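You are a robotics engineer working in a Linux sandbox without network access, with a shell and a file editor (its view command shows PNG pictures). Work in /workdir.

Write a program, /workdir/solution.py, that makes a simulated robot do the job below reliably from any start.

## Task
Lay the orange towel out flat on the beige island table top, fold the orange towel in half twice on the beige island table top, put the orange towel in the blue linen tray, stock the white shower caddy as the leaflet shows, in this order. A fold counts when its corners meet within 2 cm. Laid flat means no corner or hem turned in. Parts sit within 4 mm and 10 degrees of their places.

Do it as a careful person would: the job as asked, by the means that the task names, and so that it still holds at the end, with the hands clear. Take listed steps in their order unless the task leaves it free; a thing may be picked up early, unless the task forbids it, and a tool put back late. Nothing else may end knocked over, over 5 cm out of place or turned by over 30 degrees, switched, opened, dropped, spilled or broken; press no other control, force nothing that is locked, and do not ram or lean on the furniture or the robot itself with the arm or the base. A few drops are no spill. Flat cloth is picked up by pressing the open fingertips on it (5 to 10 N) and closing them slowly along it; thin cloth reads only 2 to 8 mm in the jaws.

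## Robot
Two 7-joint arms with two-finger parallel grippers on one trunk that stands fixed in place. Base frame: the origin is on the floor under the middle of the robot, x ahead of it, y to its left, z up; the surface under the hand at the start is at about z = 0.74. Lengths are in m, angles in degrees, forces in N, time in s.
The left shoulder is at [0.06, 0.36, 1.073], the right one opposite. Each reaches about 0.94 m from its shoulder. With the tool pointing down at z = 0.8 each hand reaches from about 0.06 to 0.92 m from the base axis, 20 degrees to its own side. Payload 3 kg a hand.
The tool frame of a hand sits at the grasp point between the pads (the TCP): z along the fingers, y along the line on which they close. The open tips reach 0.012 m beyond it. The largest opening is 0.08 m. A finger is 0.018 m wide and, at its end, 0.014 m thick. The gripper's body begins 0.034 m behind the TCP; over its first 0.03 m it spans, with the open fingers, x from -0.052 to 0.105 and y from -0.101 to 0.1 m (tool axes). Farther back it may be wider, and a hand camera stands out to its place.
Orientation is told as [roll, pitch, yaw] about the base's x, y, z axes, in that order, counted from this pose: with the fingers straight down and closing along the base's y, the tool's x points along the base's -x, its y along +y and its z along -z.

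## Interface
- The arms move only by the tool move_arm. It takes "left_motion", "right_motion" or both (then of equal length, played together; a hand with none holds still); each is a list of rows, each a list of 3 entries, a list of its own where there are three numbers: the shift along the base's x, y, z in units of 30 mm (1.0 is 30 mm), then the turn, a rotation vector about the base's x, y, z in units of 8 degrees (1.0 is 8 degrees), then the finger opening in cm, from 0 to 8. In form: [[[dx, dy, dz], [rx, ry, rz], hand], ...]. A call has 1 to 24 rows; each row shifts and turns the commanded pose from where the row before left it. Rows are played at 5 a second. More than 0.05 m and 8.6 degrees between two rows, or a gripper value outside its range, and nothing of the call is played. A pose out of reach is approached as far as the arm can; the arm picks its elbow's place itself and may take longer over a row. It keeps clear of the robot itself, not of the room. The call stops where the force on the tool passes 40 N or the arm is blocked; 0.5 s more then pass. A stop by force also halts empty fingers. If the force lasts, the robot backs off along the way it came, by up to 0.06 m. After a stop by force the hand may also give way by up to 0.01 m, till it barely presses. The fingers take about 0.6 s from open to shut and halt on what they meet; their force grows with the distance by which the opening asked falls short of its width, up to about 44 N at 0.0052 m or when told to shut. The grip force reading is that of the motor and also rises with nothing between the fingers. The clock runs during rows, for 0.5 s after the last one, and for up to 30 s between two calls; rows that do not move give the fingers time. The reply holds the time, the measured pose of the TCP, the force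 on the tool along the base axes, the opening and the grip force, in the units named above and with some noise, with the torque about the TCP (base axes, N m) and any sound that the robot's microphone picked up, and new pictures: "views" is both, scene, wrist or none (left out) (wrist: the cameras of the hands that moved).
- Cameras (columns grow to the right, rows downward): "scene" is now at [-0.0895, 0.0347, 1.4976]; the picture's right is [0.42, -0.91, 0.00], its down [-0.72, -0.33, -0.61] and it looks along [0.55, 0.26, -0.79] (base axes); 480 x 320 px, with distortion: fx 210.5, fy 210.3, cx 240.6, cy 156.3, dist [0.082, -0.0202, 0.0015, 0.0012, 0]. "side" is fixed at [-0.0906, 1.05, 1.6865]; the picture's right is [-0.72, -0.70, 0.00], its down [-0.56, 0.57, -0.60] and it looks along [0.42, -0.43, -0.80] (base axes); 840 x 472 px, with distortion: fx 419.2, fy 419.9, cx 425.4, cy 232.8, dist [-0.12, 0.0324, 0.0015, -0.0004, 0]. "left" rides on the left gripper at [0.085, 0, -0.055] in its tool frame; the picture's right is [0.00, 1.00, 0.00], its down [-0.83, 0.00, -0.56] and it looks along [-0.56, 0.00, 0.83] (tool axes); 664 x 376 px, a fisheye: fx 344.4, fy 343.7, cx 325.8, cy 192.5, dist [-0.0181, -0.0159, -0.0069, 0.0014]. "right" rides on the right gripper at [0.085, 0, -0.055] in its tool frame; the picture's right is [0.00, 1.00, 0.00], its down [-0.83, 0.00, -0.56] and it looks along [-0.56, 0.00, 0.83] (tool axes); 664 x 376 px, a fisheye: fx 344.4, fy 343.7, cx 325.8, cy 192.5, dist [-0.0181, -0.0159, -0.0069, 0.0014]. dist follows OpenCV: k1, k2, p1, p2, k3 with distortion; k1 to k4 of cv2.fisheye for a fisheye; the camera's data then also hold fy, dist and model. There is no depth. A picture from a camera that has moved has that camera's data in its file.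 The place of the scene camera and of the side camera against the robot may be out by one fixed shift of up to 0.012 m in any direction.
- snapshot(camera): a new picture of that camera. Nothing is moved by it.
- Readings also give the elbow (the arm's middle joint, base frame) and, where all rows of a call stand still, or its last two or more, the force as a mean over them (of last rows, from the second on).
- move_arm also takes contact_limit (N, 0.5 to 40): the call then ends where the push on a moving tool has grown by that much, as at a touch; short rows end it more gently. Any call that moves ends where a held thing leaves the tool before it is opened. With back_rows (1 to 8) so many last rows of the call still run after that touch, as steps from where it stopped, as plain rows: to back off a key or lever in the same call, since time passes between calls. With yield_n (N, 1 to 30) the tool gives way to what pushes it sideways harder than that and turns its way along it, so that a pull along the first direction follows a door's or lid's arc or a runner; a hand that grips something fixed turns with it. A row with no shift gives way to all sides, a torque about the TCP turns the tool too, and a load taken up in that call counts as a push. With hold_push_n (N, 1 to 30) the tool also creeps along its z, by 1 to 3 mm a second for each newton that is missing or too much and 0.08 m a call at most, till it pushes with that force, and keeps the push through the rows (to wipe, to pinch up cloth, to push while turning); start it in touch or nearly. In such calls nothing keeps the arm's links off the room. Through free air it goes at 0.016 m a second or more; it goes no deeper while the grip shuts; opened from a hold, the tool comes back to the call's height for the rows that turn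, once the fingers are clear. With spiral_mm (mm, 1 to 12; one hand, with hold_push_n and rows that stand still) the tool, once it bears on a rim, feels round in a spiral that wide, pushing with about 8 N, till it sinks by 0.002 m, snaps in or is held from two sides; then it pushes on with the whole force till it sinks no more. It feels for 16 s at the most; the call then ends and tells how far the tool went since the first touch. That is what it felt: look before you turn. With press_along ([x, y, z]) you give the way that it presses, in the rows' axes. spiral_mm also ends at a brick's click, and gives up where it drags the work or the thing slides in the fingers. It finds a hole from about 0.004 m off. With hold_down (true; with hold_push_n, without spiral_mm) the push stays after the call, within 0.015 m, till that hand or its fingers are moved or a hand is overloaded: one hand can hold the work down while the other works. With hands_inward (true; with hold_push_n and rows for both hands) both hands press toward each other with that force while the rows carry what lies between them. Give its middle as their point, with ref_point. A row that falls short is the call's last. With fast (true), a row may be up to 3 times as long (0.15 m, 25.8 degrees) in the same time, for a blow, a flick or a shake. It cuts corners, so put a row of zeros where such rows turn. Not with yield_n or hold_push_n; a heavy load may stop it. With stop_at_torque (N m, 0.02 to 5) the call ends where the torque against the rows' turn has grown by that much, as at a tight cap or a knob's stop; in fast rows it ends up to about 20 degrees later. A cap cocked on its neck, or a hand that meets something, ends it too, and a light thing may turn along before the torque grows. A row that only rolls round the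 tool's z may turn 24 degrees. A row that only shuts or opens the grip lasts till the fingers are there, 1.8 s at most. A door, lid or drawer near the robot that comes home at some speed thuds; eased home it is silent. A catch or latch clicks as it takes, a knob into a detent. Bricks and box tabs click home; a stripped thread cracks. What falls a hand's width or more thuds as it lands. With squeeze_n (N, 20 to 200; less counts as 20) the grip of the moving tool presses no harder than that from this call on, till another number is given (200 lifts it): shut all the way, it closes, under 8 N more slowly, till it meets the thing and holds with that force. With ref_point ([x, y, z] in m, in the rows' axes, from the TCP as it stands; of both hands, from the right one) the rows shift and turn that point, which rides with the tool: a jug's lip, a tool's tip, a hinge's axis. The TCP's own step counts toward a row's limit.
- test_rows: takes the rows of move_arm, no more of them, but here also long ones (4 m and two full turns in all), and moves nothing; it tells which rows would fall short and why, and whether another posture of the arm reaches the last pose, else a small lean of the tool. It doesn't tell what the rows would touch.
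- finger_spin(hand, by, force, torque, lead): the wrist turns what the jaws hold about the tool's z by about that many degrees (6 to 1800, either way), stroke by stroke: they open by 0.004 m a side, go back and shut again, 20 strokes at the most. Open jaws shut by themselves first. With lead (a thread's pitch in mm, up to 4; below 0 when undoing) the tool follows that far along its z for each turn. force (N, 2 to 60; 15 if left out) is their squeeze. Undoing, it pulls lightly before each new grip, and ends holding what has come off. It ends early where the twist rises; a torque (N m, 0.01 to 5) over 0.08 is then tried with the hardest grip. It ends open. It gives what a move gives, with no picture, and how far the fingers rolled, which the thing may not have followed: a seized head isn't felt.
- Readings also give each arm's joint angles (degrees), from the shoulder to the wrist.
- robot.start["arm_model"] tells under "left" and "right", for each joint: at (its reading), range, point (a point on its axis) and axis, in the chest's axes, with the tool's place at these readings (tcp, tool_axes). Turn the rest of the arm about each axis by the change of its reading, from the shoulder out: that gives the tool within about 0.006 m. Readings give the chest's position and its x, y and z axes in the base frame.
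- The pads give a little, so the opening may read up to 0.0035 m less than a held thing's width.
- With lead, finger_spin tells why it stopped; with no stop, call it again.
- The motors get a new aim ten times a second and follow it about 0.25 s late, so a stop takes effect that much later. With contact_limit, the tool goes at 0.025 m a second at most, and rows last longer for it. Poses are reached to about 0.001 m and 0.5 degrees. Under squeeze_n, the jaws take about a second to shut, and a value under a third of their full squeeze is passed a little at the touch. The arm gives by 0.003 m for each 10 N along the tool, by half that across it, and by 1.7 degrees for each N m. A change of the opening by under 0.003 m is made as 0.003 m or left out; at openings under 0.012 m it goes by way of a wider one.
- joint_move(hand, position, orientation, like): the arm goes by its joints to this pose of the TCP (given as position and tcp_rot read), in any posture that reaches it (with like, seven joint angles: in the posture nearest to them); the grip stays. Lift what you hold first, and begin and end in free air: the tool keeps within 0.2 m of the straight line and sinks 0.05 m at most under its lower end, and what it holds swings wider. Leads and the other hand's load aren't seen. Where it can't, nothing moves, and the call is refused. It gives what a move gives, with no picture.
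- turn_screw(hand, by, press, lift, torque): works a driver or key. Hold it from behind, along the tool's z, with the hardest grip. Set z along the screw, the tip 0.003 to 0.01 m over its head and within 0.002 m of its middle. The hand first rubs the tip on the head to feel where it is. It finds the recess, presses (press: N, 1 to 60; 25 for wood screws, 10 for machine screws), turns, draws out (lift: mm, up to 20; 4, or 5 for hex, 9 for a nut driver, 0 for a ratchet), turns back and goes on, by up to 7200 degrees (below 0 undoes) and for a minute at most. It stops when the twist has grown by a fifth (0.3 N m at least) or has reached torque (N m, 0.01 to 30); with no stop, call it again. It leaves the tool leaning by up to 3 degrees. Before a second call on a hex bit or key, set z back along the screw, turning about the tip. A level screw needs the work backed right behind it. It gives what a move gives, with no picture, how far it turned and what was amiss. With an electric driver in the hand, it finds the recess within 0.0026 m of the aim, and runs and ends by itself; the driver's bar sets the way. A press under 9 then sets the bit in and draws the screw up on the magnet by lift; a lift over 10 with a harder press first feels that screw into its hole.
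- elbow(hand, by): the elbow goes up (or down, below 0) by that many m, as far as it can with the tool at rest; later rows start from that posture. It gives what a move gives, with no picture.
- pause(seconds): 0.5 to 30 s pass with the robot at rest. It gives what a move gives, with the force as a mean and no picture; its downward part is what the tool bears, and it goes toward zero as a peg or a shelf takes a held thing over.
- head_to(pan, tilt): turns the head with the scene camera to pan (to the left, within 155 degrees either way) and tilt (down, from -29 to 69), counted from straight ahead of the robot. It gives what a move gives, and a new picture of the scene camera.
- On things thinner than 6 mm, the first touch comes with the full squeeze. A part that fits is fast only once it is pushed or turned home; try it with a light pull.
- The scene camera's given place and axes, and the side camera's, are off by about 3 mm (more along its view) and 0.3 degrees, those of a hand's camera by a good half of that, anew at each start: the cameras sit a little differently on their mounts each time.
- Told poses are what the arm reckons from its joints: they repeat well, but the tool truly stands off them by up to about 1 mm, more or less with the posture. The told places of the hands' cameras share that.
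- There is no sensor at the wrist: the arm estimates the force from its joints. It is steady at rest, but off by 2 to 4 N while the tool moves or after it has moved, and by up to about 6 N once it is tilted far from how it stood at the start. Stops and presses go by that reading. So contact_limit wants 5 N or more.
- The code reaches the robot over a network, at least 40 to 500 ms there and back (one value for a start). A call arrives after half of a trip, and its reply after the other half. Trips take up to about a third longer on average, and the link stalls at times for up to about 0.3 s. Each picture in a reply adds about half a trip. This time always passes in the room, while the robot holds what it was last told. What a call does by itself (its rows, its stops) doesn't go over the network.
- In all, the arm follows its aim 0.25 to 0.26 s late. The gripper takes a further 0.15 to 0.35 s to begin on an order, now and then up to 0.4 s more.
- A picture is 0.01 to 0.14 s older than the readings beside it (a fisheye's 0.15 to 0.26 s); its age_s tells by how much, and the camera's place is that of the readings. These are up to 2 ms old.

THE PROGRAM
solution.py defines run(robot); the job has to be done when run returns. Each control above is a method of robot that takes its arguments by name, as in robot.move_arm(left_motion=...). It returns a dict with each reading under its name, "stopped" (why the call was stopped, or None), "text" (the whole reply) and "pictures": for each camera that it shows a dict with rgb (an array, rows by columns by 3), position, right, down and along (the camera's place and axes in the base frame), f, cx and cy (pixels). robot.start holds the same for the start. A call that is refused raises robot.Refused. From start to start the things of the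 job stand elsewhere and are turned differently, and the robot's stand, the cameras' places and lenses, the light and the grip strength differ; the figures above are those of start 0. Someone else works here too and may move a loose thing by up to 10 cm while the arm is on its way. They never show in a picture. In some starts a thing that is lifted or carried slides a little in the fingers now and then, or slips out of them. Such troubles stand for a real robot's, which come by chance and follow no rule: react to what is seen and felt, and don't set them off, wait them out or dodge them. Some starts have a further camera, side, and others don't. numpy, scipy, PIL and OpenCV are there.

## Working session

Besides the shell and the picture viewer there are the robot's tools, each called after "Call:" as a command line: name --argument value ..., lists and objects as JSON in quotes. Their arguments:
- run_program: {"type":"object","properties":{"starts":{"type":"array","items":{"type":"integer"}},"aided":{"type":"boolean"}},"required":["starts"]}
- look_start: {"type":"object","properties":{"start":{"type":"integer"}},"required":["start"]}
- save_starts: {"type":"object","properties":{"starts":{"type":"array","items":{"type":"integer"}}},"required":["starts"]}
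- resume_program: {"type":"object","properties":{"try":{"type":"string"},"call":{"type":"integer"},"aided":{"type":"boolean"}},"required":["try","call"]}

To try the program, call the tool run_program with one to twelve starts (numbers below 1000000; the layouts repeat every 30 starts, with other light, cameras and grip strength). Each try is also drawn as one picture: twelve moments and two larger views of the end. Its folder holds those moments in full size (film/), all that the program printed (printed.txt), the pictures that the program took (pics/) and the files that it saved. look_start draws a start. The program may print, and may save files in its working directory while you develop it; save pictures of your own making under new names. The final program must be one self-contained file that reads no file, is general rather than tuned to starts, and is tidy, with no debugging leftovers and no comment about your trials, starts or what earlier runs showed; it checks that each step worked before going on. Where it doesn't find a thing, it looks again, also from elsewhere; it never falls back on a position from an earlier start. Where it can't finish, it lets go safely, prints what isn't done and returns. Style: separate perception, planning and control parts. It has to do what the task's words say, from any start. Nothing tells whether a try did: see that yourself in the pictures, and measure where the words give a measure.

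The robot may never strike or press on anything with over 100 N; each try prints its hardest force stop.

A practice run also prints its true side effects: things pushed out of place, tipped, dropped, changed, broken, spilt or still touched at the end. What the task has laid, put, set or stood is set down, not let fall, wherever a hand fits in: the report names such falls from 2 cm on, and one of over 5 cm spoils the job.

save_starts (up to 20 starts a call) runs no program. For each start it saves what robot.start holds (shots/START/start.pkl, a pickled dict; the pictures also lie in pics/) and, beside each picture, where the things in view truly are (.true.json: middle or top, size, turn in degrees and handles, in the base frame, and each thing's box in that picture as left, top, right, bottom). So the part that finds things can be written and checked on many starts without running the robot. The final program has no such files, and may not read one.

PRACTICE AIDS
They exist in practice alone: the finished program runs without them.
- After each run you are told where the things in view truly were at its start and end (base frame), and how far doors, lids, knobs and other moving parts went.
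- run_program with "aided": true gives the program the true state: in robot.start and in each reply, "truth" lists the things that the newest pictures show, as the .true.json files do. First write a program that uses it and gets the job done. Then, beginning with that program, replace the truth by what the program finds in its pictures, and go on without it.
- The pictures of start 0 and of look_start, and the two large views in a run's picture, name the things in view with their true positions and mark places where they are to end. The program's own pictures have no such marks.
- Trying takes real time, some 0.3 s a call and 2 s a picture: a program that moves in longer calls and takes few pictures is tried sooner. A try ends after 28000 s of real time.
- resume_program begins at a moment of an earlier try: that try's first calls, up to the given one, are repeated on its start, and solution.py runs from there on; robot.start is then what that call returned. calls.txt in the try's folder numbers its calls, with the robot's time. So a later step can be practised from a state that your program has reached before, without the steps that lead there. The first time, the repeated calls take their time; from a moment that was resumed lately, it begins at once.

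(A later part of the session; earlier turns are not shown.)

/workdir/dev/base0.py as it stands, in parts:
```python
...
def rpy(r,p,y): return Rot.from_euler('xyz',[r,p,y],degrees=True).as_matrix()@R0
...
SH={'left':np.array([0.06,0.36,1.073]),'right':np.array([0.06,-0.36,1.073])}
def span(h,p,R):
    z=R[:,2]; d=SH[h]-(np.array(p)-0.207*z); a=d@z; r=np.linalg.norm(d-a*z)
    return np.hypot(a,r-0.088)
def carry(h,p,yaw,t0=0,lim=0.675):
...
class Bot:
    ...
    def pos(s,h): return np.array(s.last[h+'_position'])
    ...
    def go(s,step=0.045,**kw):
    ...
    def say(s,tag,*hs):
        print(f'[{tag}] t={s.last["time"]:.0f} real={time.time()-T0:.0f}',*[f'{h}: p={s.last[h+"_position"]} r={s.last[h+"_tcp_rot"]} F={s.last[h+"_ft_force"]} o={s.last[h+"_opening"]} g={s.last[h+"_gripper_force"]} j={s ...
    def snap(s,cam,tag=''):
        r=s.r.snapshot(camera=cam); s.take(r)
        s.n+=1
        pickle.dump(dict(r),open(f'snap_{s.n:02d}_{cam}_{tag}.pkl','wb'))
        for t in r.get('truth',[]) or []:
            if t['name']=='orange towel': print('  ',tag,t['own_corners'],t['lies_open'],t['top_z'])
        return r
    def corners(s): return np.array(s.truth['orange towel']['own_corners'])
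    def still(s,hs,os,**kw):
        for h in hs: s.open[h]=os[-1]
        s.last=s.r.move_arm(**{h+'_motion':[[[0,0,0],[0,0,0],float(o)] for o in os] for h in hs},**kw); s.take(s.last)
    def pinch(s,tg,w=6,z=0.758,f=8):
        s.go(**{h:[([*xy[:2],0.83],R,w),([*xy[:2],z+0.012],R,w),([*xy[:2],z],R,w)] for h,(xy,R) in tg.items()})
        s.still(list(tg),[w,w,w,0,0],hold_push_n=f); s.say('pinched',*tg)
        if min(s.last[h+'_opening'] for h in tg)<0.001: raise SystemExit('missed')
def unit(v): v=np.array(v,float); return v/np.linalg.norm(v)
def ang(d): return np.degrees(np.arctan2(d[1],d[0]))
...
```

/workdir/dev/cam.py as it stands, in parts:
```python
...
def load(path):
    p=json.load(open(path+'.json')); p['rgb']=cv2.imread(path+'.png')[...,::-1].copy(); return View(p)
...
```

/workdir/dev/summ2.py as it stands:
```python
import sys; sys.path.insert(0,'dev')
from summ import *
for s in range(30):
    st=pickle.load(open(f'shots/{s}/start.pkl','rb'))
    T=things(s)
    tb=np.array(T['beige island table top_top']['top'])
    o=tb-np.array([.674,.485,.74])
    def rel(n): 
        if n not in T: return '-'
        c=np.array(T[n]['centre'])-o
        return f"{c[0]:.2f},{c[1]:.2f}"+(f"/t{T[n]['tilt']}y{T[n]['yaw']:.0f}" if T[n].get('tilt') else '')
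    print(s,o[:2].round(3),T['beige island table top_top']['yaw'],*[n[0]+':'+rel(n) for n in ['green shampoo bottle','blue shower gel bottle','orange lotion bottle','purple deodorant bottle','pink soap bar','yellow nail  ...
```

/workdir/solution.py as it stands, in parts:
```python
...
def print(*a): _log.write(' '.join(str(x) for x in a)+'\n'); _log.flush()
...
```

```bash
cd /workdir; cat dev/cam.py dev/sheet.py dev/show.py dev/summ.py; python dev/summ2.py | head -80
```

```text
import numpy as np, cv2, json, pickle
class View:
    def __init__(s,p):
        s.rgb=np.asarray(p['rgb']); s.pos=np.array(p['position'],float)
        A=np.array([p['right'],p['down'],p['along']],float); u,_,vt=np.linalg.svd(A); s.A=u@vt
        s.f=np.array([p['f'],p.get('fy',p['f'])]); s.c=np.array([p['cx'],p['cy']]); s.k=np.array(p.get('dist',[0]*5),float); s.fish=p.get('model')=='fisheye'
    def project(s,P):
        q=(np.asarray(P,float)-s.pos)@s.A.T
        if s.fish:
            r=np.hypot(q[...,0],q[...,1])+1e-12; t=np.arctan2(r,q[...,2]); t2=np.minimum(t,1.35)**2
            d=t*(1+t2*(s.k[0]+t2*(s.k[1]+t2*(s.k[2]+t2*s.k[3]))))
            return q[...,:2]*(d/r)[...,None]*s.f+s.c
        z=np.maximum(q[...,2],1e-3); x=q[...,0]/z; y=q[...,1]/z; r2=np.minimum(x*x+y*y,3)
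        g=1+r2*(s.k[0]+r2*(s.k[1]+r2*s.k[4]))
        return np.stack([x*g+2*s.k[2]*x*y+s.k[3]*(r2+2*x*x),y*g+s.k[2]*(r2+2*y*y)+2*s.k[3]*x*y],-1)*s.f+s.c
    def rays(s,px):
        m=(np.asarray(px,float)-s.c)/s.f
        if s.fish:
            d=np.hypot(m[...,0],m[...,1])+1e-12; t=d.copy()
            for _ in range(12):
                t2=np.minimum(t,1.35)**2; t=d/(1+t2*(s.k[0]+t2*(s.k[1]+t2*(s.k[2]+t2*s.k[3]))))
            q=np.concatenate([m*(np.sin(t)/d)[...,None],np.cos(t)[...,None]],-1)
        else:
            K=np.eye(3); u=cv2.undistortPoints(m.reshape(-1,1,2),K,s.k).reshape(m.shape)
            q=np.concatenate([u,np.ones(m.shape[:-1]+(1,))],-1); q/=np.linalg.norm(q,axis=-1,keepdims=True)
        return q@s.A
    def on_plane(s,px,z):
        d=s.rays(px); return s.pos+d*((z-s.pos[2])/d[...,2])[...,None]
    def ortho(s,x0,x1,y0,y1,z,res,img=None):
        X,Y=np.meshgrid(np.arange(x1,x0,-res),np.arange(y1,y0,-res),indexing='ij')
        uv=s.project(np.stack([X,Y,np.full_like(X,z)],-1)).astype(np.float32)
        return cv2.remap(s.rgb if img is None else img,uv[...,0],uv[...,1],cv2.INTER_CUBIC)
def load(path):
    p=json.load(open(path+'.json')); p['rgb']=cv2.imread(path+'.png')[...,::-1].copy(); return View(p)
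def save(n,im): cv2.imwrite('/workdir/tmp/'+n+'.png',np.ascontiguousarray(im[...,::-1]) if im.ndim==3 else im)
def grid(im,x1,y1,res,step=0.05,col=(255,0,0)):
    im=im.copy()
    for x in np.arange(np.floor(x1/step)*step,x1-im.shape[0]*res,-step):
        r=int(round((x1-x)/res)); cv2.line(im,(0,r),(12,r),col); cv2.putText(im,f'{x:.2f}',(13,r+4),0,0.35,col)
        for y in np.arange(np.floor(y1/step)*step,y1-im.shape[1]*res,-step):
            c=int(round((y1-y)/res)); cv2.drawMarker(im,(c,r),col,0,5)
    for y in np.arange(np.floor(y1/step)*step,y1-im.shape[1]*res,-step):
        c=int(round((y1-y)/res)); cv2.putText(im,f'{y:.2f}',(c-12,10),0,0.35,col)
    return im
import sys,glob,pickle,numpy as np,cv2
sys.path.insert(0,'/workdir/dev')
from cam import *
def snap(f):
    r=pickle.load(open(f,'rb')); v=View(next(iter(r['pictures'].values()))); T=[t for t in r.get('truth',[]) or [] if t['name']=='orange towel']
    return v,(np.array(T[0]['own_corners']) if T else None)
def marked(f,scale=1):
    v,c=snap(f); im=cv2.resize(v.rgb,None,fx=scale,fy=scale,interpolation=cv2.INTER_CUBIC)
    if c is not None:
        for i,p in enumerate(v.project(c)*scale): cv2.circle(im,tuple(int(a) for a in p),6,(0,0,255),1); cv2.putText(im,str(i),(int(p[0])+6,int(p[1])),0,0.4,(0,0,255))
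    return im
def top(f,x0=0.25,x1=0.85,y0=0.1,y1=0.58,res=0.0012,z=0.745):
    v,c=snap(f); im=v.ortho(x0,x1,y0,y1,z,res)
    if c is not None:
        for i,q in enumerate(v.on_plane(v.project(c),z)):
            p=(int((y1-q[1])/res),int((x1-q[0])/res)); cv2.circle(im,p,8,(0,0,255),1); cv2.putText(im,str(i),(p[0]+8,p[1]),0,0.4,(0,0,255))
    return im
def tile(ims,n):
    h=max(i.shape[0] for i in ims); w=max(i.shape[1] for i in ims)
    ims=[np.pad(i,((0,h-i.shape[0]),(0,w-i.shape[1]),(0,0))) for i in ims]
    while len(ims)%n: ims.append(ims[0]*0)
    return np.vstack([np.hstack(ims[i:i+n]) for i in range(0,len(ims),n)])
import sys; sys.path.insert(0,'/workdir/dev')
from sheet import *
d=sorted(glob.glob('/workdir/runs/*'))[-1] if len(sys.argv)<2 else glob.glob('/workdir/runs/'+sys.argv[1])[0]
print(d); W=int(sys.argv[2]) if len(sys.argv)>2 else 170
for l in open(d+'/log.txt'):
    if ' right: ' in l and 'left: ' in l:
        a,b=l.split(' right: '); print(a[:W]); print('      right:',b[:W-25].rstrip())
    else: print(l[:W].rstrip())
ims=[]
for f in sorted(glob.glob(d+'/snap*')):
    if f.endswith('T.pkl'): ims.append(top(f,0.25,0.80,-0.11,0.58,0.00125)); continue
    im=marked(f)
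    if 'side' in f: im=im[20:340,200:700]
    elif 'scene' not in f: im=im[::-1,::-1]
    ims.append(cv2.resize(im,(552,int(552*im.shape[0]/im.shape[1])),interpolation=cv2.INTER_AREA))
save('a',tile(ims,3))
import pickle, json, glob, numpy as np, cv2
def things(s):
    d={}
    for f in glob.glob(f'shots/{s}/pics/*.true.json'):
        for t in json.load(open(f))['things']:
            d[t['name']+('_top' if 'top' in t else '')]=t
    return d
if __name__=='__main__':
  for s in range(30):
    st=pickle.load(open(f'shots/{s}/start.pkl','rb'))
    print('==',s,list(st['pictures']),st['left_position'],st['right_position'],st['head pan, tilt'],st['chest position'])
    for k,t in sorted(things(s).items()):
        print('   ',k,t.get('centre',t.get('top')),t.get('size'),t.get('yaw'),t.get('tilt'),t.get('lies_open',''))
0 [0. 0.] -90.0 g:0.50,0.57 b:0.42,0.88/t90y-179 o:0.38,0.65 p:0.33,0.73 p:0.35,0.84/t12y-70 y:0.33,0.61 w:0.56,0.70 0.24 12
1 [0. 0.] -90.0 g:0.42,0.56 b:0.48,0.88/t90y-2 o:0.39,0.76 p:0.34,0.52/t90y0 p:0.42,0.62 y:0.33,0.71 w:- 0.24 10
2 [0.05 0.  ] -90.0 g:0.48,0.48/t90y-3 b:0.41,0.77 o:0.47,0.77 p:0.35,0.69 p:0.31,0.79/t16y-149 y:0.40,0.64 w:- 0.24 10
3 [0. 0.] -90.0 g:0.35,0.72 b:0.43,0.75 o:0.50,0.48/t90y-178 p:0.38,0.57 p:0.33,0.65 y:0.40,0.66 w:0.56,0.70 0.24 12
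4 [0.   0.05] -90.0 g:0.46,0.72 b:0.43,0.80 o:0.34,0.61 p:0.50,0.57 p:0.44,0.62 y:0.35,0.69 w:- 0.24 11
5 [0.05 0.  ] -90.0 g:0.44,0.88/t90y2 b:0.45,0.74 o:0.37,0.56 p:0.48,0.52/t90y169 p:0.31,0.71/t14y-170 y:0.48,0.67 w:- 0.24 10
6 [0. 0.] -90.0 g:0.44,0.56 b:0.46,0.74 o:0.48,0.68 p:0.39,0.61 p:0.34,0.73 y:0.45,0.62 w:0.56,0.70 0.24 12
7 [ 0.15 -0.35] -90.0 g:0.41,0.74 b:0.45,0.81 o:0.47,0.71 p:0.35,0.51/t90y0 p:0.34,0.79 y:0.35,0.66 w:0.56,0.70 0.24 12
8 [ 0.05 -0.05] -90.0 g:0.42,0.57 b:0.41,0.88/t90y180 o:0.45,0.73 p:0.33,0.61 p:0.29,0.79/t90y-108 y:0.38,0.70 w:0.56,0.70 0.24 12
9 [0. 0.] -90.0 g:0.40,0.56 b:0.46,0.75 o:0.52,0.56 p:0.43,0.69 p:0.37,0.80 y:0.38,0.63 w:0.56,0.70 0.24 12
10 [ 0.1  -0.05] -90.0 g:0.53,0.56 b:0.43,0.81 o:0.38,0.67 p:0.44,0.60 p:0.35,0.77 y:0.33,0.60 w:- 0.24 10
11 [0. 0.] -90.0 g:0.54,0.50/t90y2 b:0.45,0.63 o:0.34,0.64 p:0.42,0.72 p:0.33,0.57 y:0.49,0.79 w:- 0.24 11
12 [0. 0.] -90.0 g:0.46,0.57 b:0.41,0.81 o:0.41,0.72 p:0.47,0.67 p:0.29,0.80/t90y86 y:0.35,0.59 w:0.56,0.70 0.24 12
13 [0.   0.05] -90.0 g:0.38,0.74 b:0.40,0.81 o:0.43,0.61 p:0.42,0.51/t90y8 p:0.51,0.56 y:0.34,0.67 w:0.56,0.70 0.24 12
14 [0. 0.] -90.0 g:0.50,0.56 b:0.42,0.77 o:0.32,0.49/t90y177 p:0.41,0.62 p:0.35,0.75 y:0.40,0.71 w:0.56,0.70 0.24 12
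15 [0. 0.] -90.0 g:0.43,0.61 b:0.44,0.81 o:0.45,0.72 p:0.54,0.56 p:0.33,0.79 y:0.36,0.67 w:- 0.24 11
16 [0. 0.] -90.0 g:0.43,0.56 b:0.47,0.81 o:0.46,0.71 p:0.51,0.56 p:0.35,0.77 y:0.38,0.66 w:- 0.24 11
17 [0.05 0.  ] -90.0 g:0.44,0.64 b:0.43,0.88/t90y2 o:0.46,0.73 p:0.35,0.52/t90y-178 p:0.37,0.79 y:0.35,0.69 w:0.56,0.70 0.24 12
18 [ 0.05 -0.05] -90.0 g:0.44,0.56 b:0.37,0.68 o:0.43,0.65 p:0.33,0.61 p:0.33,0.75 y:0.35,0.85/t90y46 w:0.56,0.70 0.24 12
19 [0. 0.] -90.0 g:0.47,0.61 b:0.46,0.89/t90y0 o:0.34,0.76 p:0.50,0.52/t90y180 p:0.38,0.59 y:0.31,0.60/t13y3 w:0.56,0.70 0.24 12
20 [ 0.05 -0.05] -90.0 g:0.41,0.59 b:0.38,0.73 o:0.47,0.59 p:0.40,0.67 p:0.33,0.81 y:0.33,0.66 w:- 0.24 11
21 [ 0.05 -0.1 ] -90.0 g:0.45,0.63 b:0.43,0.75 o:0.45,0.69 p:0.38,0.69 p:0.38,0.61 y:0.44,0.83/t13y55 w:0.56,0.70 0.24 12
22 [ 0.15 -0.35] -90.0 g:0.49,0.56 b:0.39,0.81 o:0.42,0.69 p:0.47,0.71 p:0.31,0.82/t17y148 y:0.35,0.63 w:0.56,0.70 0.24 12
23 [ 0.1  -0.05] -90.0 g:0.34,0.50/t90y0 b:0.45,0.75 o:0.36,0.73 p:0.35,0.67 p:0.42,0.84/t90y7 y:0.34,0.80 w:- 0.24 11
24 [ 0.05 -0.05] -90.0 g:0.44,0.69 b:0.46,0.48/t90y-3 o:0.38,0.75 p:0.38,0.57 p:0.36,0.81 y:0.36,0.65 w:0.56,0.70 0.24 12
25 [0. 0.] -90.0 g:0.50,0.57 b:0.42,0.81 o:0.47,0.68 p:0.39,0.59 p:0.36,0.74 y:0.29,0.66/t90y-77 w:0.56,0.70 0.24 12
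26 [ 0.15 -0.35] -90.0 g:0.45,0.67 b:0.33,0.69 o:0.33,0.64 p:0.39,0.71 p:0.46,0.74 y:0.33,0.52/t90y173 w:0.56,0.70 0.24 12
27 [ 0.15 -0.35] -90.0 g:0.47,0.58 b:0.42,0.76 o:0.45,0.66 p:0.35,0.56 p:0.47,0.84/t12y65 y:0.29,0.66/t90y53 w:0.56,0.70 0.24 12
28 [0. 0.] -90.0 g:0.47,0.57 b:0.48,0.77 o:0.41,0.67 p:0.40,0.51/t90y-177 p:0.38,0.81 y:0.31,0.73/t14y6 w:0.56,0.70 0.24 12
29 [ 0.15 -0.35] -90.0 g:0.42,0.56 b:0.48,0.57 o:0.42,0.69 p:0.47,0.65 p:0.40,0.80 y:0.29,0.63/t90y-87 w:0.56,0.70 0.24 12
```

View /workdir/start0/pics/000_side.png

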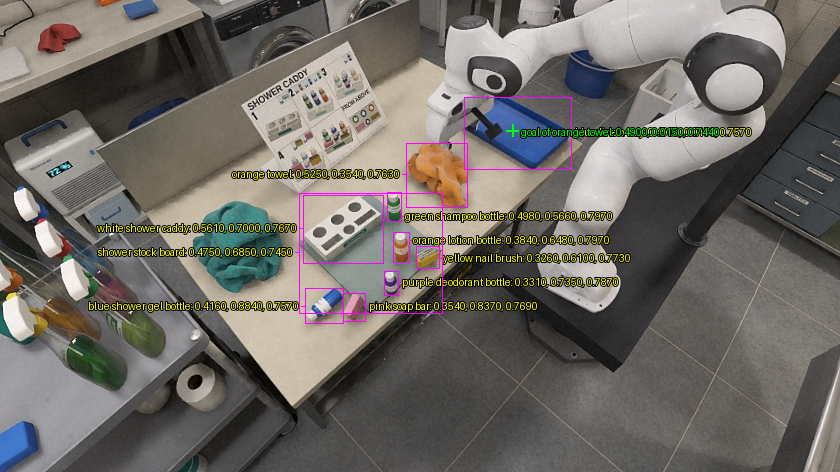

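```bash
cd /workdir; python dev/show.py 008_start0; cat shots/0/pics/000_side.true.json | head -c 5000
```

```text
/workdir/runs/008_start0
   tail [[0.392, 0.363, 0.851], [0.454, 0.411, 1.09], [0.462, 0.423, 0.743], [0.508, 0.169, 0.758]] 0.23 1.114
[pinched] t=26 real=37 right: p=[0.5016, 0.197, 0.7553] r=[-0.2, -0.5, 104.0] F=[0.1, -2.0, 8.8] o=0.0042 g=44.1 j=[50.8, 53.9, 0.9, 84.3, -0.7, 41.4, -52.2]
[taut] t=32 real=63 left: p=[0.42, 0.539, 1.1995] r=[6.9, -7.0, -20.5] F=[0.7, -6.0, -1.6] o=0.0037 g=43.5 j=[-11.1, -35.7, -12.0, 135.5, -8.0, 69.9, -39.5]
      right: p=[0.4193, 0.0014, 1.0211] r=[-5.7, -8.2, 80.0] F=[0.0, 4.8, 0.7] o=0.004 g=43.5 j=[49.3, -7.3, -4.1, 137.8, -0.8, 39.5, -33.9]
   taut [[0.386, 0.422, 0.963], [0.419, 0.529, 1.179], [0.471, 0.226, 0.898], [0.424, -0.025, 1.015]] 0.25 1.2
dist 0.5624281154745059
   flaps [[0.58, 0.449, 0.745], [0.618, 0.549, 0.966], [0.545, 0.258, 0.743], [0.624, 0.004, 0.793]] 0.25 0.987
   flaps [[0.553, 0.42, 0.743], [0.724, 0.51, 0.747], [0.545, 0.234, 0.743], [0.624, 0.002, 0.791]] 0.41 0.798
3 2
[pinched] t=48 real=134 left: p=[0.5736, 0.2332, 0.7563] r=[-0.4, -0.1, 0.1] F=[2.0, 0.3, 6.6] o=0.0051 g=44.5 j=[15.7, 31.7, -1.5, 129.1, 3.3, 19.0, 11.4]
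stopped stopped in row 1 (left hand): the force on the tool changed by as much as was asked; the commanded pose now lies on the row's line, as far along as the tool got
short left 0.047 [0.5193 0.4236 1.217 ] [11.8, -30.5, -16.0, 132.1, -11.7, 57.9, -28.6]
short right 0.038 [0.5192 0.1883 1.2188] [54.1, 16.7, -5.1, 81.0, 2.6, 62.3, -6.8]
[taut] t=53 real=157 left: p=[0.5193, 0.4236, 1.217] r=[12.7, -15.4, -31.4] F=[2.3, -5.0, 0.0] o=0.0048 g=43.9 j=[11.8, -30.5, -16.0, 132.1, -11.7, 57.9, -28.6]
      right: p=[0.5192, 0.1883, 1.2188] r=[-1.3, -20.1, 55.7] F=[-0.1, 5.0, -1.8] o=0.004 g=43.8 j=[54.1, 16.7, -5.1, 81.0, 2.6, 62.3, -6.8]
   taut2 [[0.612, 0.398, 0.933], [0.537, 0.353, 0.805], [0.5, 0.441, 1.208], [0.513, 0.163, 1.208]] 0.11 1.232
dist 0.231306905976004
[laid] t=62 real=189 left: p=[0.327, 0.4274, 0.7656] r=[-9.8, 6.4, -45.6] F=[1.9, -3.9, -0.3] o=0.0048 g=44.2 j=[27.5, 13.9, -31.1, 166.3, 33.6, 16.0, -82.2]
      right: p=[0.3272, 0.1932, 0.7667] r=[0.0, -0.6, 44.6] F=[-0.3, 5.5, 0.3] o=0.004 g=43.9 j=[65.4, 39.1, -1.1, 111.4, 1.0, 28.9, 19.2]
   laid [[0.639, 0.434, 0.743], [0.733, 0.379, 0.747], [0.312, 0.447, 0.766], [0.315, 0.169, 0.764]] 0.51 0.774
   laidT [[0.639, 0.434, 0.743], [0.733, 0.379, 0.747], [0.287, 0.437, 0.744], [0.313, 0.168, 0.743]] 0.55 0.774
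[end] t=69 real=215 left: p=[0.5586, 0.3017, 1.1688] r=[0.2, 22.2, 0.3] F=[-0.4, 0.6, 1.8] o=0.0799 g=0.1 j=[40.2, 5.2, -36.1, 96.2, 4.4, 101.8, 3.9]
{"time_s": 0.0, "things": [{"name": "orange towel", "centre": [0.525, 0.354, 0.763], "corners": [[0.398, 0.368, 0.743], [0.643, 0.255, 0.752], [0.609, 0.409, 0.776], [0.38, 0.404, 0.766]], "top_z": 0.806, "own_corners": [[0.516, 0.32, 0.742], [0.643, 0.255, 0.752], [0.636, 0.3, 0.773], [0.398, 0.368, 0.743]], "lies_open": 0.24, "box": [406, 143, 467, 207]}, {"name": "beige island table top", "top": [0.674, 0.485, 0.74], "size": [1.19, 0.778], "yaw": -90.0}, {"name": "blue linen tray", "top": [0.49, 0.015, 0.744], "size": [0.214, 0.324], "yaw": -90.0}, {"name": "green shampoo bottle", "centre": [0.498, 0.566, 0.797], "size": [0.035, 0.035, 0.095], "yaw": -45.0, "tilt": 0, "foot_top_z": [0.75, 0.845], "box": [387, 192, 401, 221]}, {"name": "blue shower gel bottle", "centre": [0.416, 0.884, 0.757], "size": [0.035, 0.035, 0.095], "yaw": -179.0, "tilt": 90, "foot_top_z": [0.733, 0.781], "box": [305, 288, 343, 323]}, {"name": "orange lotion bottle", "centre": [0.384, 0.648, 0.797], "size": [0.035, 0.035, 0.095], "yaw": -7.0, "tilt": 0, "foot_top_z": [0.75, 0.845], "box": [393, 232, 409, 262]}, {"name": "purple deodorant bottle", "centre": [0.331, 0.735, 0.787], "size": [0.03, 0.03, 0.075], "yaw": 111.0, "tilt": 0, "foot_top_z": [0.75, 0.825], "box": [384, 271, 398, 295]}, {"name": "pink soap bar", "centre": [0.354, 0.837, 0.769], "size": [0.056, 0.022, 0.046], "yaw": -70.0, "tilt": 12, "foot_top_z": [0.74, 0.798], "box": [343, 293, 365, 321]}, {"name": "yellow nail brush", "centre": [0.326, 0.61, 0.773], "size": [0.062, 0.02, 0.046], "yaw": -104.0, "tilt": 0, "foot_top_z": [0.75, 0.796], "box": [416, 246, 439, 268]}, {"name": "blue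 linen tray", "centre": [0.49, 0.015, 0.757], "size": [0.22, 0.33, 0.035], "yaw": -90.0, "tilt": 0, "foot_top_z": [0.74, 0.775], "box": [464, 97, 571, 169]}, {"name": "shower stock board", "centre": [0.475, 0.685, 0.745], "size": [0.26, 0.3, 0.01], "yaw": -90.0, "tilt": 0, "foot_top_z": [0.74, 0.75], "box": [299, 193, 442, 313]}, {"name": "white shower caddy", "centre": [0.561, 0.7, 0.767], "size": [0.194, 0.098, 0.034], "yaw": -90.0, "tilt": 0, "foot_top_z": [0.75, 0.784], "box": [303, 195, 383, 263]}]}
```

View /workdir/tmp/a.png

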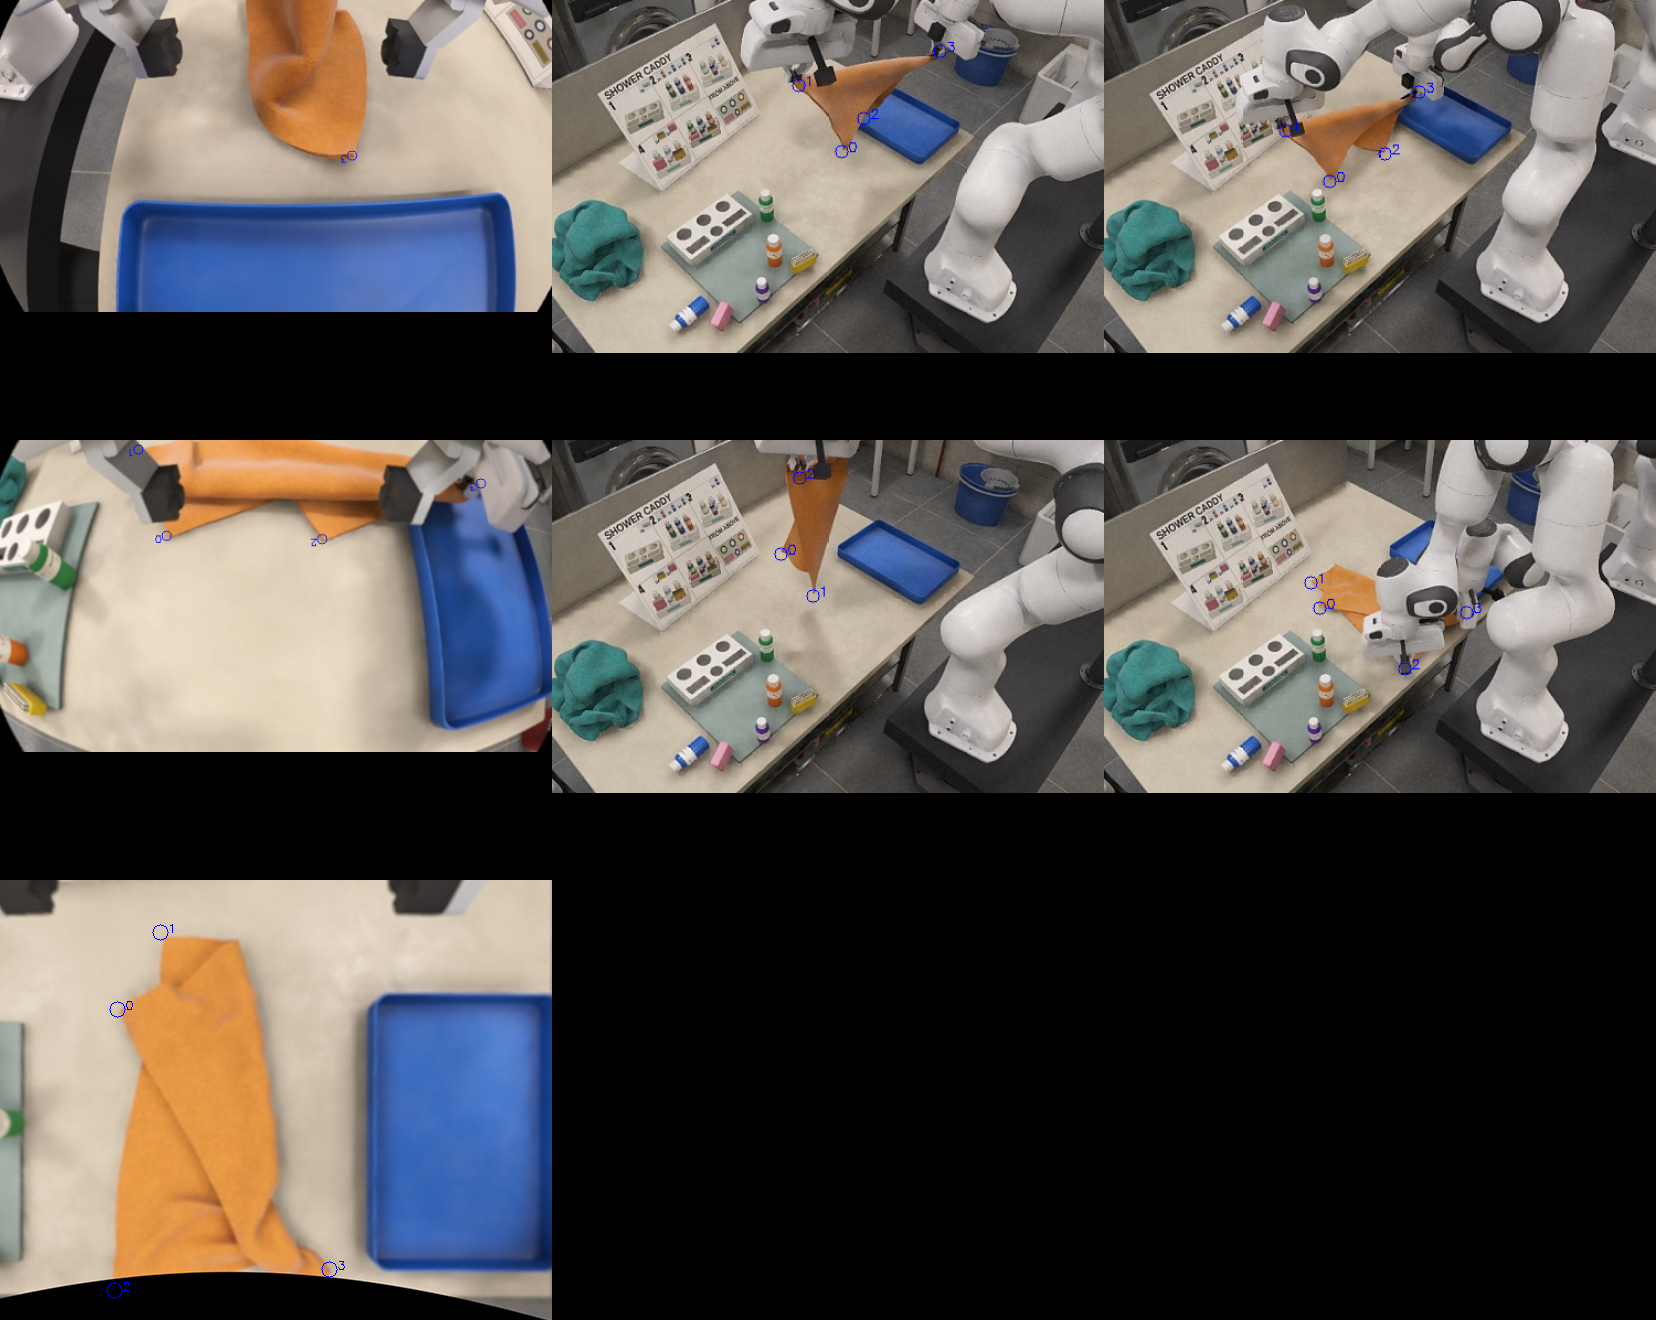

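```bash
cd /workdir; cat dev/e4.py; cat runs/005_start0/calls.txt | cut -c1-200; cat runs/005_start0/log.txt | cut -c1-220; ls runs/008_start0
```

```text
def still(s,h,os,**kw):
    s.open[h]=os[-1]
    s.last=s.r.move_arm(**{h+'_motion':[[[0,0,0],[0,0,0],float(o)] for o in os]},**kw); s.take(s.last)
def run(robot):
    b=Bot(robot); H='right'
    b.snap('right','tail')
    k=3
    for name,w,ins,seq in [('a',5.5,0.035,[3.5,1.5,0]),('b',5.5,0.025,[3.5,1.5,0]),('c',3.5,0.025,[2.5,1.5,0]),('d',7,0.025,[3.5,0]),('e',5.5,0.035,[0])]:
        c=b.corners(); d=np.array(b.truth['orange towel']['centre'][:2])-c[k][:2]; d/=np.linalg.norm(d)
        xy=c[k][:2]+ins*d; R=rpy(0,0,np.degrees(np.arctan2(d[1],d[0])))
        b.go(right=[([*xy,0.81],R,w),([*xy,0.759],R,w)])
        still(b,H,[w]*4,hold_push_n=8); b.say(name+' pressed',H); b.snap(H,name+'0')
        still(b,H,seq,hold_push_n=8); b.say(name+' closed',H); b.snap(H,name+'1')
        b.go(right=([*xy,0.80],R)); b.say(name+' up',H); b.snap(H,name+'2')
        b.go(right=[([*(xy-0.01*d),0.765],R),([*(xy-0.01*d),0.765],R,4),([*(xy-0.01*d),0.84],R,6)]); b.snap(H,name+'3')
1 2.7 s move_arm
2 9.5 s move_arm
3 13.5 s move_arm
4 13.7 s snapshot
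5 17.1 s move_arm
6 19.1 s move_arm
7 19.4 s snapshot
8 21.5 s move_arm
9 24.7 s move_arm
10 28.2 s move_arm
11 32.2 s move_arm
12 32.6 s snapshot
13 33.0 s snapshot
14 37.2 s move_arm
15 37.5 s snapshot
16 42.6 s move_arm
17 42.9 s snapshot
18 45.7 s move_arm
19 47.6 s move_arm
20 52.2 s move_arm
21 55.1 s move_arm
22 55.5 s snapshot
23 55.9 s snapshot
24 62.0 s move_arm
25 64.3 s move_arm
26 64.6 s snapshot
27 71.3 s move_arm
28 71.6 s snapshot
[pinched] t=10 real=19 left: p=[0.6278, 0.2706, 0.7561] r=[0.2, -0.2, 45.0] F=[0.5, 0.5, 8.4] o=0.0066 g=5.4 j=[0.6, 36.6, 7.5, 119.2, -11.4, 24.8, 62.0]
[hang] t=14 real=30 left: p=[0.4483, 0.2004, 1.3257] r=[-8.0, -18.2, 1.4] F=[1.3, -0.5, -1.1] o=0.0037 g=44.2 j=[-1.1, -36.1, 15.3, 119.9, 12.6, 75.7, 12.1] right: p=[0.42, -0.051, 0.9792] r=[-0.3, -24.9, 70.1] F=[1.6, 0
   hang [[0.38, 0.179, 1.055], [0.454, 0.189, 1.304], [0.418, 0.239, 0.904], [0.505, 0.16, 0.783]] 0.12 1.33
len 0.5427000000000001
   tail [[0.392, 0.363, 0.851], [0.454, 0.411, 1.09], [0.462, 0.423, 0.743], [0.508, 0.169, 0.758]] 0.23 1.114
[-0.2401802   0.97072832]
[pinched] t=25 real=68 right: p=[0.5027, 0.1932, 0.756] r=[-0.4, -0.4, 103.9] F=[0.0, -1.3, 5.8] o=0.0 g=27.1 j=[50.8, 53.3, 0.7, 85.2, -0.8, 40.8, -52.1]
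[taut] t=32 real=90 left: p=[0.4803, 0.5606, 1.0793] r=[6.9, -6.9, -20.6] F=[0.4, -0.9, -1.5] o=0.0037 g=44.0 j=[-12.3, -19.8, -12.7, 140.7, -5.6, 49.0, -41.4] right: p=[0.4801, -0.0007, 1.0806] r=[-3.1, -9.5, 60.1] F=[0
   taut [[0.376, 0.528, 0.826], [0.479, 0.554, 1.056], [0.49, 0.469, 0.743], [0.454, 0.244, 0.761]] 0.3 1.079
   taut [[0.376, 0.528, 0.826], [0.479, 0.554, 1.056], [0.49, 0.469, 0.743], [0.454, 0.244, 0.761]] 0.3 1.079
dist 0.5573015410632685
   flaps [[0.414, 0.519, 0.773], [0.418, 0.552, 0.847], [0.512, 0.48, 0.743], [0.45, 0.263, 0.76]] 0.34 0.87
   flaps [[0.402, 0.514, 0.743], [0.363, 0.47, 0.746], [0.512, 0.48, 0.743], [0.449, 0.263, 0.76]] 0.35 0.8
3 2
stopped stopped in row 5 (left hand): the force on the tool passed its limit at 40 N (the readings are from after the stop); the commanded pose is now the measured one
short left 0.015 [0.4911 0.4858 0.7667] [-11.2, 23.1, -3.9, 145.3, 3.4, 10.9, -29.3]
[pinched] t=48 real=146 left: p=[0.4911, 0.4858, 0.7667] r=[1.2, -0.4, -11.1] F=[0.6, -0.6, 8.4] o=0.0255 g=1.7 j=[-11.2, 23.1, -3.9, 145.3, 3.4, 10.9, -29.3]
[taut] t=55 real=178 left: p=[0.5192, 0.4504, 1.2195] r=[4.1, -19.7, -0.9] F=[0.7, -0.9, -0.8] o=0.0086 g=6.9 j=[3.3, -29.3, -11.8, 131.5, -8.1, 57.3, -5.1] right: p=[0.52, 0.1296, 1.2207] r=[-4.3, -19.5, 60.7] F=[1.4, 1
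   taut2 [[0.527, 0.392, 1.065], [0.432, 0.432, 1.13], [0.599, 0.446, 0.919], [0.533, 0.453, 0.916]] 0.12 1.222
   taut2 [[0.528, 0.393, 1.066], [0.432, 0.433, 1.13], [0.602, 0.443, 0.919], [0.535, 0.445, 0.916]] 0.12 1.222
dist 0.3168032418788813
stopped stopped in row 3 (left hand): the force on the tool passed its limit at 41 N (the readings are from after the stop); the commanded pose is now the measured one
short left 0.022 [0.3281 0.4599 0.7781] [-23.7, 10.2, 10.9, 173.2, 25.8, -5.8, -58.8]
[laid] t=64 real=219 left: p=[0.3281, 0.4599, 0.7781] r=[1.6, -1.4, -20.1] F=[0.4, -0.1, 5.4] o=0.0081 g=5.4 j=[-23.7, 10.2, 10.9, 173.2, 25.8, -5.8, -58.8] right: p=[0.3238, 0.1411, 0.7591] r=[-0.4, -0.1, 45.0] F=[-0.1,
   laid [[0.416, 0.386, 0.743], [0.277, 0.499, 0.713], [0.622, 0.398, 0.761], [0.59, 0.439, 0.748]] 0.26 0.791
   laid [[0.413, 0.395, 0.743], [0.281, 0.512, 0.707], [0.62, 0.395, 0.761], [0.59, 0.438, 0.748]] 0.26 0.804
[end] t=71 real=248 left: p=[0.5196, 0.2987, 1.1003] r=[0.0, 25.4, 0.1] F=[0.8, 2.0, 0.6] o=0.0801 g=0.1 j=[84.1, 49.1, -100.8, 107.9, 36.5, 108.8, -27.8]
calls.txt
film
film.png
log.txt
pics
printed.txt
snap_01_right_tail.pkl
snap_02_side_taut.pkl
snap_03_side_flaps.pkl
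snap_04_left_flaps.pkl
snap_05_side_taut2.pkl
snap_06_side_laid.pkl
snap_07_left_laidT.pkl
solution.py
```

```bash
cd /workdir; sed -n '/^def unit/,$p' runs/005_start0/solution.py | head -40; python - <<'E'
import pickle
st=pickle.load(open('shots/0/start.pkl','rb'))
print(st.keys()); import pprint; pprint.pprint(st['arm_model'],width=200)
E
```

```text
dict_keys(['stopped', 'text', 'time', 'left_position', 'left_tcp_rot', 'left_ft_force', 'left_wrist_torque', 'left_opening', 'left_gripper_force', 'left_joint angles', 'left_elbow', 'right_position', 'right_tcp_rot', 'right_ft_force', 'right_wrist_torque', 'right_opening', 'right_gripper_force', 'right_joint angles', 'right_elbow', 'chest position', 'chest axes', 'head pan, tilt', 'pictures', 'arm_model'])
{'left': {'at': [-13.04, -33.51, 2.32, 158.66, 1.46, 54.76, -12.08],
          'axis': [[0.0, 0.0, -1.0], [-0.2257, 0.9742, 0.0], [0.5378, 0.1246, -0.8338], [-0.1926, 0.981, 0.0223], [-0.7996, -0.1701, 0.5759], [-0.2071, 0.9783, 0.0014], [-0.0009, -0.0017, 1.0]],
          'point': [[0.06, 0.36, 0.0], [0.06, 0.36, 0.0], [-0.1099, 0.3206, 0.2635], [-0.0422, 0.3329, 0.309], [0.3117, 0.4059, 0.1552], [0.3117, 0.4059, 0.1552], [0.3979, 0.4243, 0.0484]],
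          'range': [[-164.0, 164.0], [-99.0, 99.0], [-164.0, 164.0], [6.0, 174.0], [-164.0, 164.0], [-33.0, 179.0], [-209.0, 119.0]],
          'slides': [False, False, False, False, False, False, False],
          'tcp': [0.398, 0.4245, -0.0516],
          'tool_axes': [[-1.0, 0.0022, -0.0009], [0.0022, 1.0, 0.0017], [0.0009, 0.0017, -1.0]]},
 'right': {'at': [38.08, 6.7, 4.32, 116.1, -0.59, 57.22, 42.77],
           'axis': [[0.0, 0.0, 1.0], [-0.6168, 0.7871, 0.0], [0.0918, 0.0719, 0.9932], [-0.674, 0.7387, 0.0088], [0.6179, 0.5702, -0.5413], [-0.6781, 0.735, 0.0001], [0.0, 0.0002, -1.0]],
           'point': [[0.06, -0.36, 0.0], [0.06, -0.36, 0.0], [0.089, -0.3373, 0.3138], [0.1495, -0.282, 0.3043], [0.4202, -0.0334, 0.1658], [0.4202, -0.0334, 0.1658], [0.4848, 0.0263, 0.0588]],
           'range': [[-164.0, 164.0], [-99.0, 99.0], [-164.0, 164.0], [6.0, 174.0], [-164.0, 164.0], [-33.0, 179.0], [-209.0, 119.0]],
           'slides': [False, False, False, False, False, False, False],
           'tcp': [0.4848, 0.0263, -0.0412],
           'tool_axes': [[-1.0, 0.0012, 0.0], [0.0012, 1.0, 0.0002], [0.0, 0.0002, -1.0]]}}
```

```bash
cd /workdir; cat > dev/e6.py <<'E'
import os
def pinchpose(h,xy,yaw):
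    best=None
    for dy in (0,-15,15,-30,30,-45,45):
        for t in (0,-5,5,-10,10,-15,15,20,30,40):
            R=rpy(0,t,yaw+dy); sp=span(h,[*xy,0.755],R)
            c=abs(dy)/30+abs(t)/15+max(0,sp-0.70)*300+max(0,0.25-sp)*300
            if best is None or c<best[0]: best=(c,R)
    return best[1]
def run(robot):
    b=Bot(robot); print(os.getcwd(),sys.argv)
    rng=np.random.default_rng(int(robot.start['pictures']['scene']['f']*1000))
    first=int(rng.choice([1,3])); mode=str(rng.choice(['neutral','neutral','r140','vertical'])); print('VAR',first,mode)
    o=np.array(b.truth['blue linen tray_top']['top'])-[0.49,0.015,0.744]; o[2]=0; print('off',o)
    def T(x,y,z): return np.array([x,y,z])+o
    c=b.corners(); d=unit(np.array(b.truth['orange towel']['centre'][:2])-c[first][:2]); a=ang(d)
    az=ang(c[first][:2]-SH[L][:2])
    while a>az+110: a-=360
    flip=0
    if a<az-200: a+=180; flip=180
    print('yaw',a,flip)
    b.go(left=[carry(L,T(0.5,0.35,1.0),a/2),carry(L,[*c[first][:2],0.92],a)],right=[carry(Rr,T(0.42,-0.05,1.0),40),carry(Rr,T(0.42,-0.08,0.98),70)])
    xy=c[first][:2]+0.028*d
    b.pinch({L:(xy,pinchpose(L,xy,a))})
    ya=-90+flip
    b.go(left=[carry(L,T(0.5,0.28,0.95),a),carry(L,T(0.47,0.22,1.2),(a+ya)/2),carry(L,T(0.45,0.19,1.325),ya)])
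    b.still([L],[0]*6)
    b.go(left=[carry(L,T(0.45,0.41,1.10),ya)],step=0.03)
    b.snap('right','tail'); k=first^2
    c=b.corners(); d=unit(b.pos(L)[:2]-c[k][:2]); xy=c[k][:2]+0.028*d
    b.pinch({Rr:(xy,pinchpose(Rr,xy,ang(d)))})
    b.go(left=[carry(L,T(0.45,0.42,1.14),ya),carry(L,T(0.40,0.48,1.18),ya)],right=[carry(Rr,T(0.48,0.18,0.9),90),carry(Rr,T(0.40,0.04,1.03),90)])
    b.go(left=carry(L,T(0.40,0.55,1.2),ya),right=carry(Rr,T(0.40,-0.01,1.02),90),contact_limit=5)
    b.say('taut',L,Rr); b.snap('side','taut'); b.snap('right','taut')
    dist=np.linalg.norm(b.pos(L)-b.pos(Rr))-0.02; print('dist',dist)
    g=np.radians(20)
    def two(x,z,y=0.03): return carry(L,T(x,y+dist*np.cos(g),z+dist*np.sin(g)),ya),carry(Rr,T(x,y,z),90,0)
    P=[two(0.34,0.97),two(0.35,0.92),two(0.46,0.81),two(0.60,0.80)]
    b.go(left=[p[0] for p in P],right=[p[1] for p in P],step=0.03)
    R=carry(L,T(0.68,0.45,0.84),ya)[1]
    b.go(left=[carry(L,T(0.66,0.48,0.90),ya),(T(0.68,0.45,0.84),R),(T(0.68,0.45,0.84),R,6),carry(L,T(0.64,0.42,0.93),ya),(T(0.55,0.29,0.97),rpy(0,15,0))])
    b.snap('left','flaps')
    c=b.corners(); k2=k^1; xy=c[k2][:2]+[0.028,0]
    b.pinch({L:(xy,pinchpose(L,xy,0))})
    def pair(x,z,gap,yl,yr,t=0,y=0.30,dz=0): return carry(L,T(x,y+gap/2,z-dz),yl,t,0.70),carry(Rr,T(x,y-gap/2,z),yr,t,0.70)
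    def both(P,**kw): b.go(left=[p[0] for p in P],right=[p[1] for p in P],**kw)
    if mode=='neutral':
        both([pair(0.55,0.92,0.2,-45,90,y=0.15),pair(0.5,1.1,0.15,-90,90,y=0.2),pair(0.48,1.3,0.15,-90,90,y=0.25)]); yl,yr=-90,90
    if mode=='r140':
        both([pair(0.55,0.92,0.2,-30,110,y=0.15),pair(0.5,1.1,0.2,-45,140,y=0.2),pair(0.48,1.3,0.2,-45,140,y=0.25)]); yl,yr=-45,140
    if mode=='vertical':
        both([pair(0.55,0.92,0.2,-45,90,y=0.15),pair(0.5,1.15,0.17,-90,90,y=0.2,dz=0.1),pair(0.48,1.35,0.16,-90,90,y=0.25,dz=0.16),pair(0.48,1.3,0.16,-90,90,y=0.25)]); yl,yr=-90,90
    b.still([L,Rr],[0]*3); b.snap('side','slack')
    both([pair(0.48,1.3,0.21,yl,yr)])
    both([pair(0.48,1.3,0.31,yl,yr)],contact_limit=5)
    b.say('taut',L,Rr); b.snap('side','taut2'); b.snap('scene','taut2')
    dist=np.linalg.norm(b.pos(L)-b.pos(Rr))-0.006; print('dist',dist)
    both([pair(0.52,1.25,dist,yl,yr,45)])
    both([pair(0.71,1.24,dist,yl,yr,45),pair(0.66,1.15,dist,yl,yr,35),pair(0.53,0.96,dist,yl,yr,15),pair(0.39,0.80,dist,yl,yr,0),pair(0.32,0.768,dist,yl,yr,0)],step=0.048)
    b.say('laid',L,Rr)
    b.still([L,Rr],[4])
    P=[[(b.pos(h)+[0,0,0.04],None,4),(b.pos(h)+[0.08,0,0.14],None,4)] for h in (L,Rr)]
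    b.go(left=P[0]+[carry(L,T(0.52,0.30,1.1),0)+(8,),(T(0.56,0.30,1.19),rpy(0,22,0),8)],right=P[1]+[(T(0.4,-0.05,1.0),rpy(0,0,45),8)]*2)
    b.snap('left','laidT')
    b.say('end',L)
E
cat dev/base0.py dev/e6.py > solution.py
```

```text
(no output)
```

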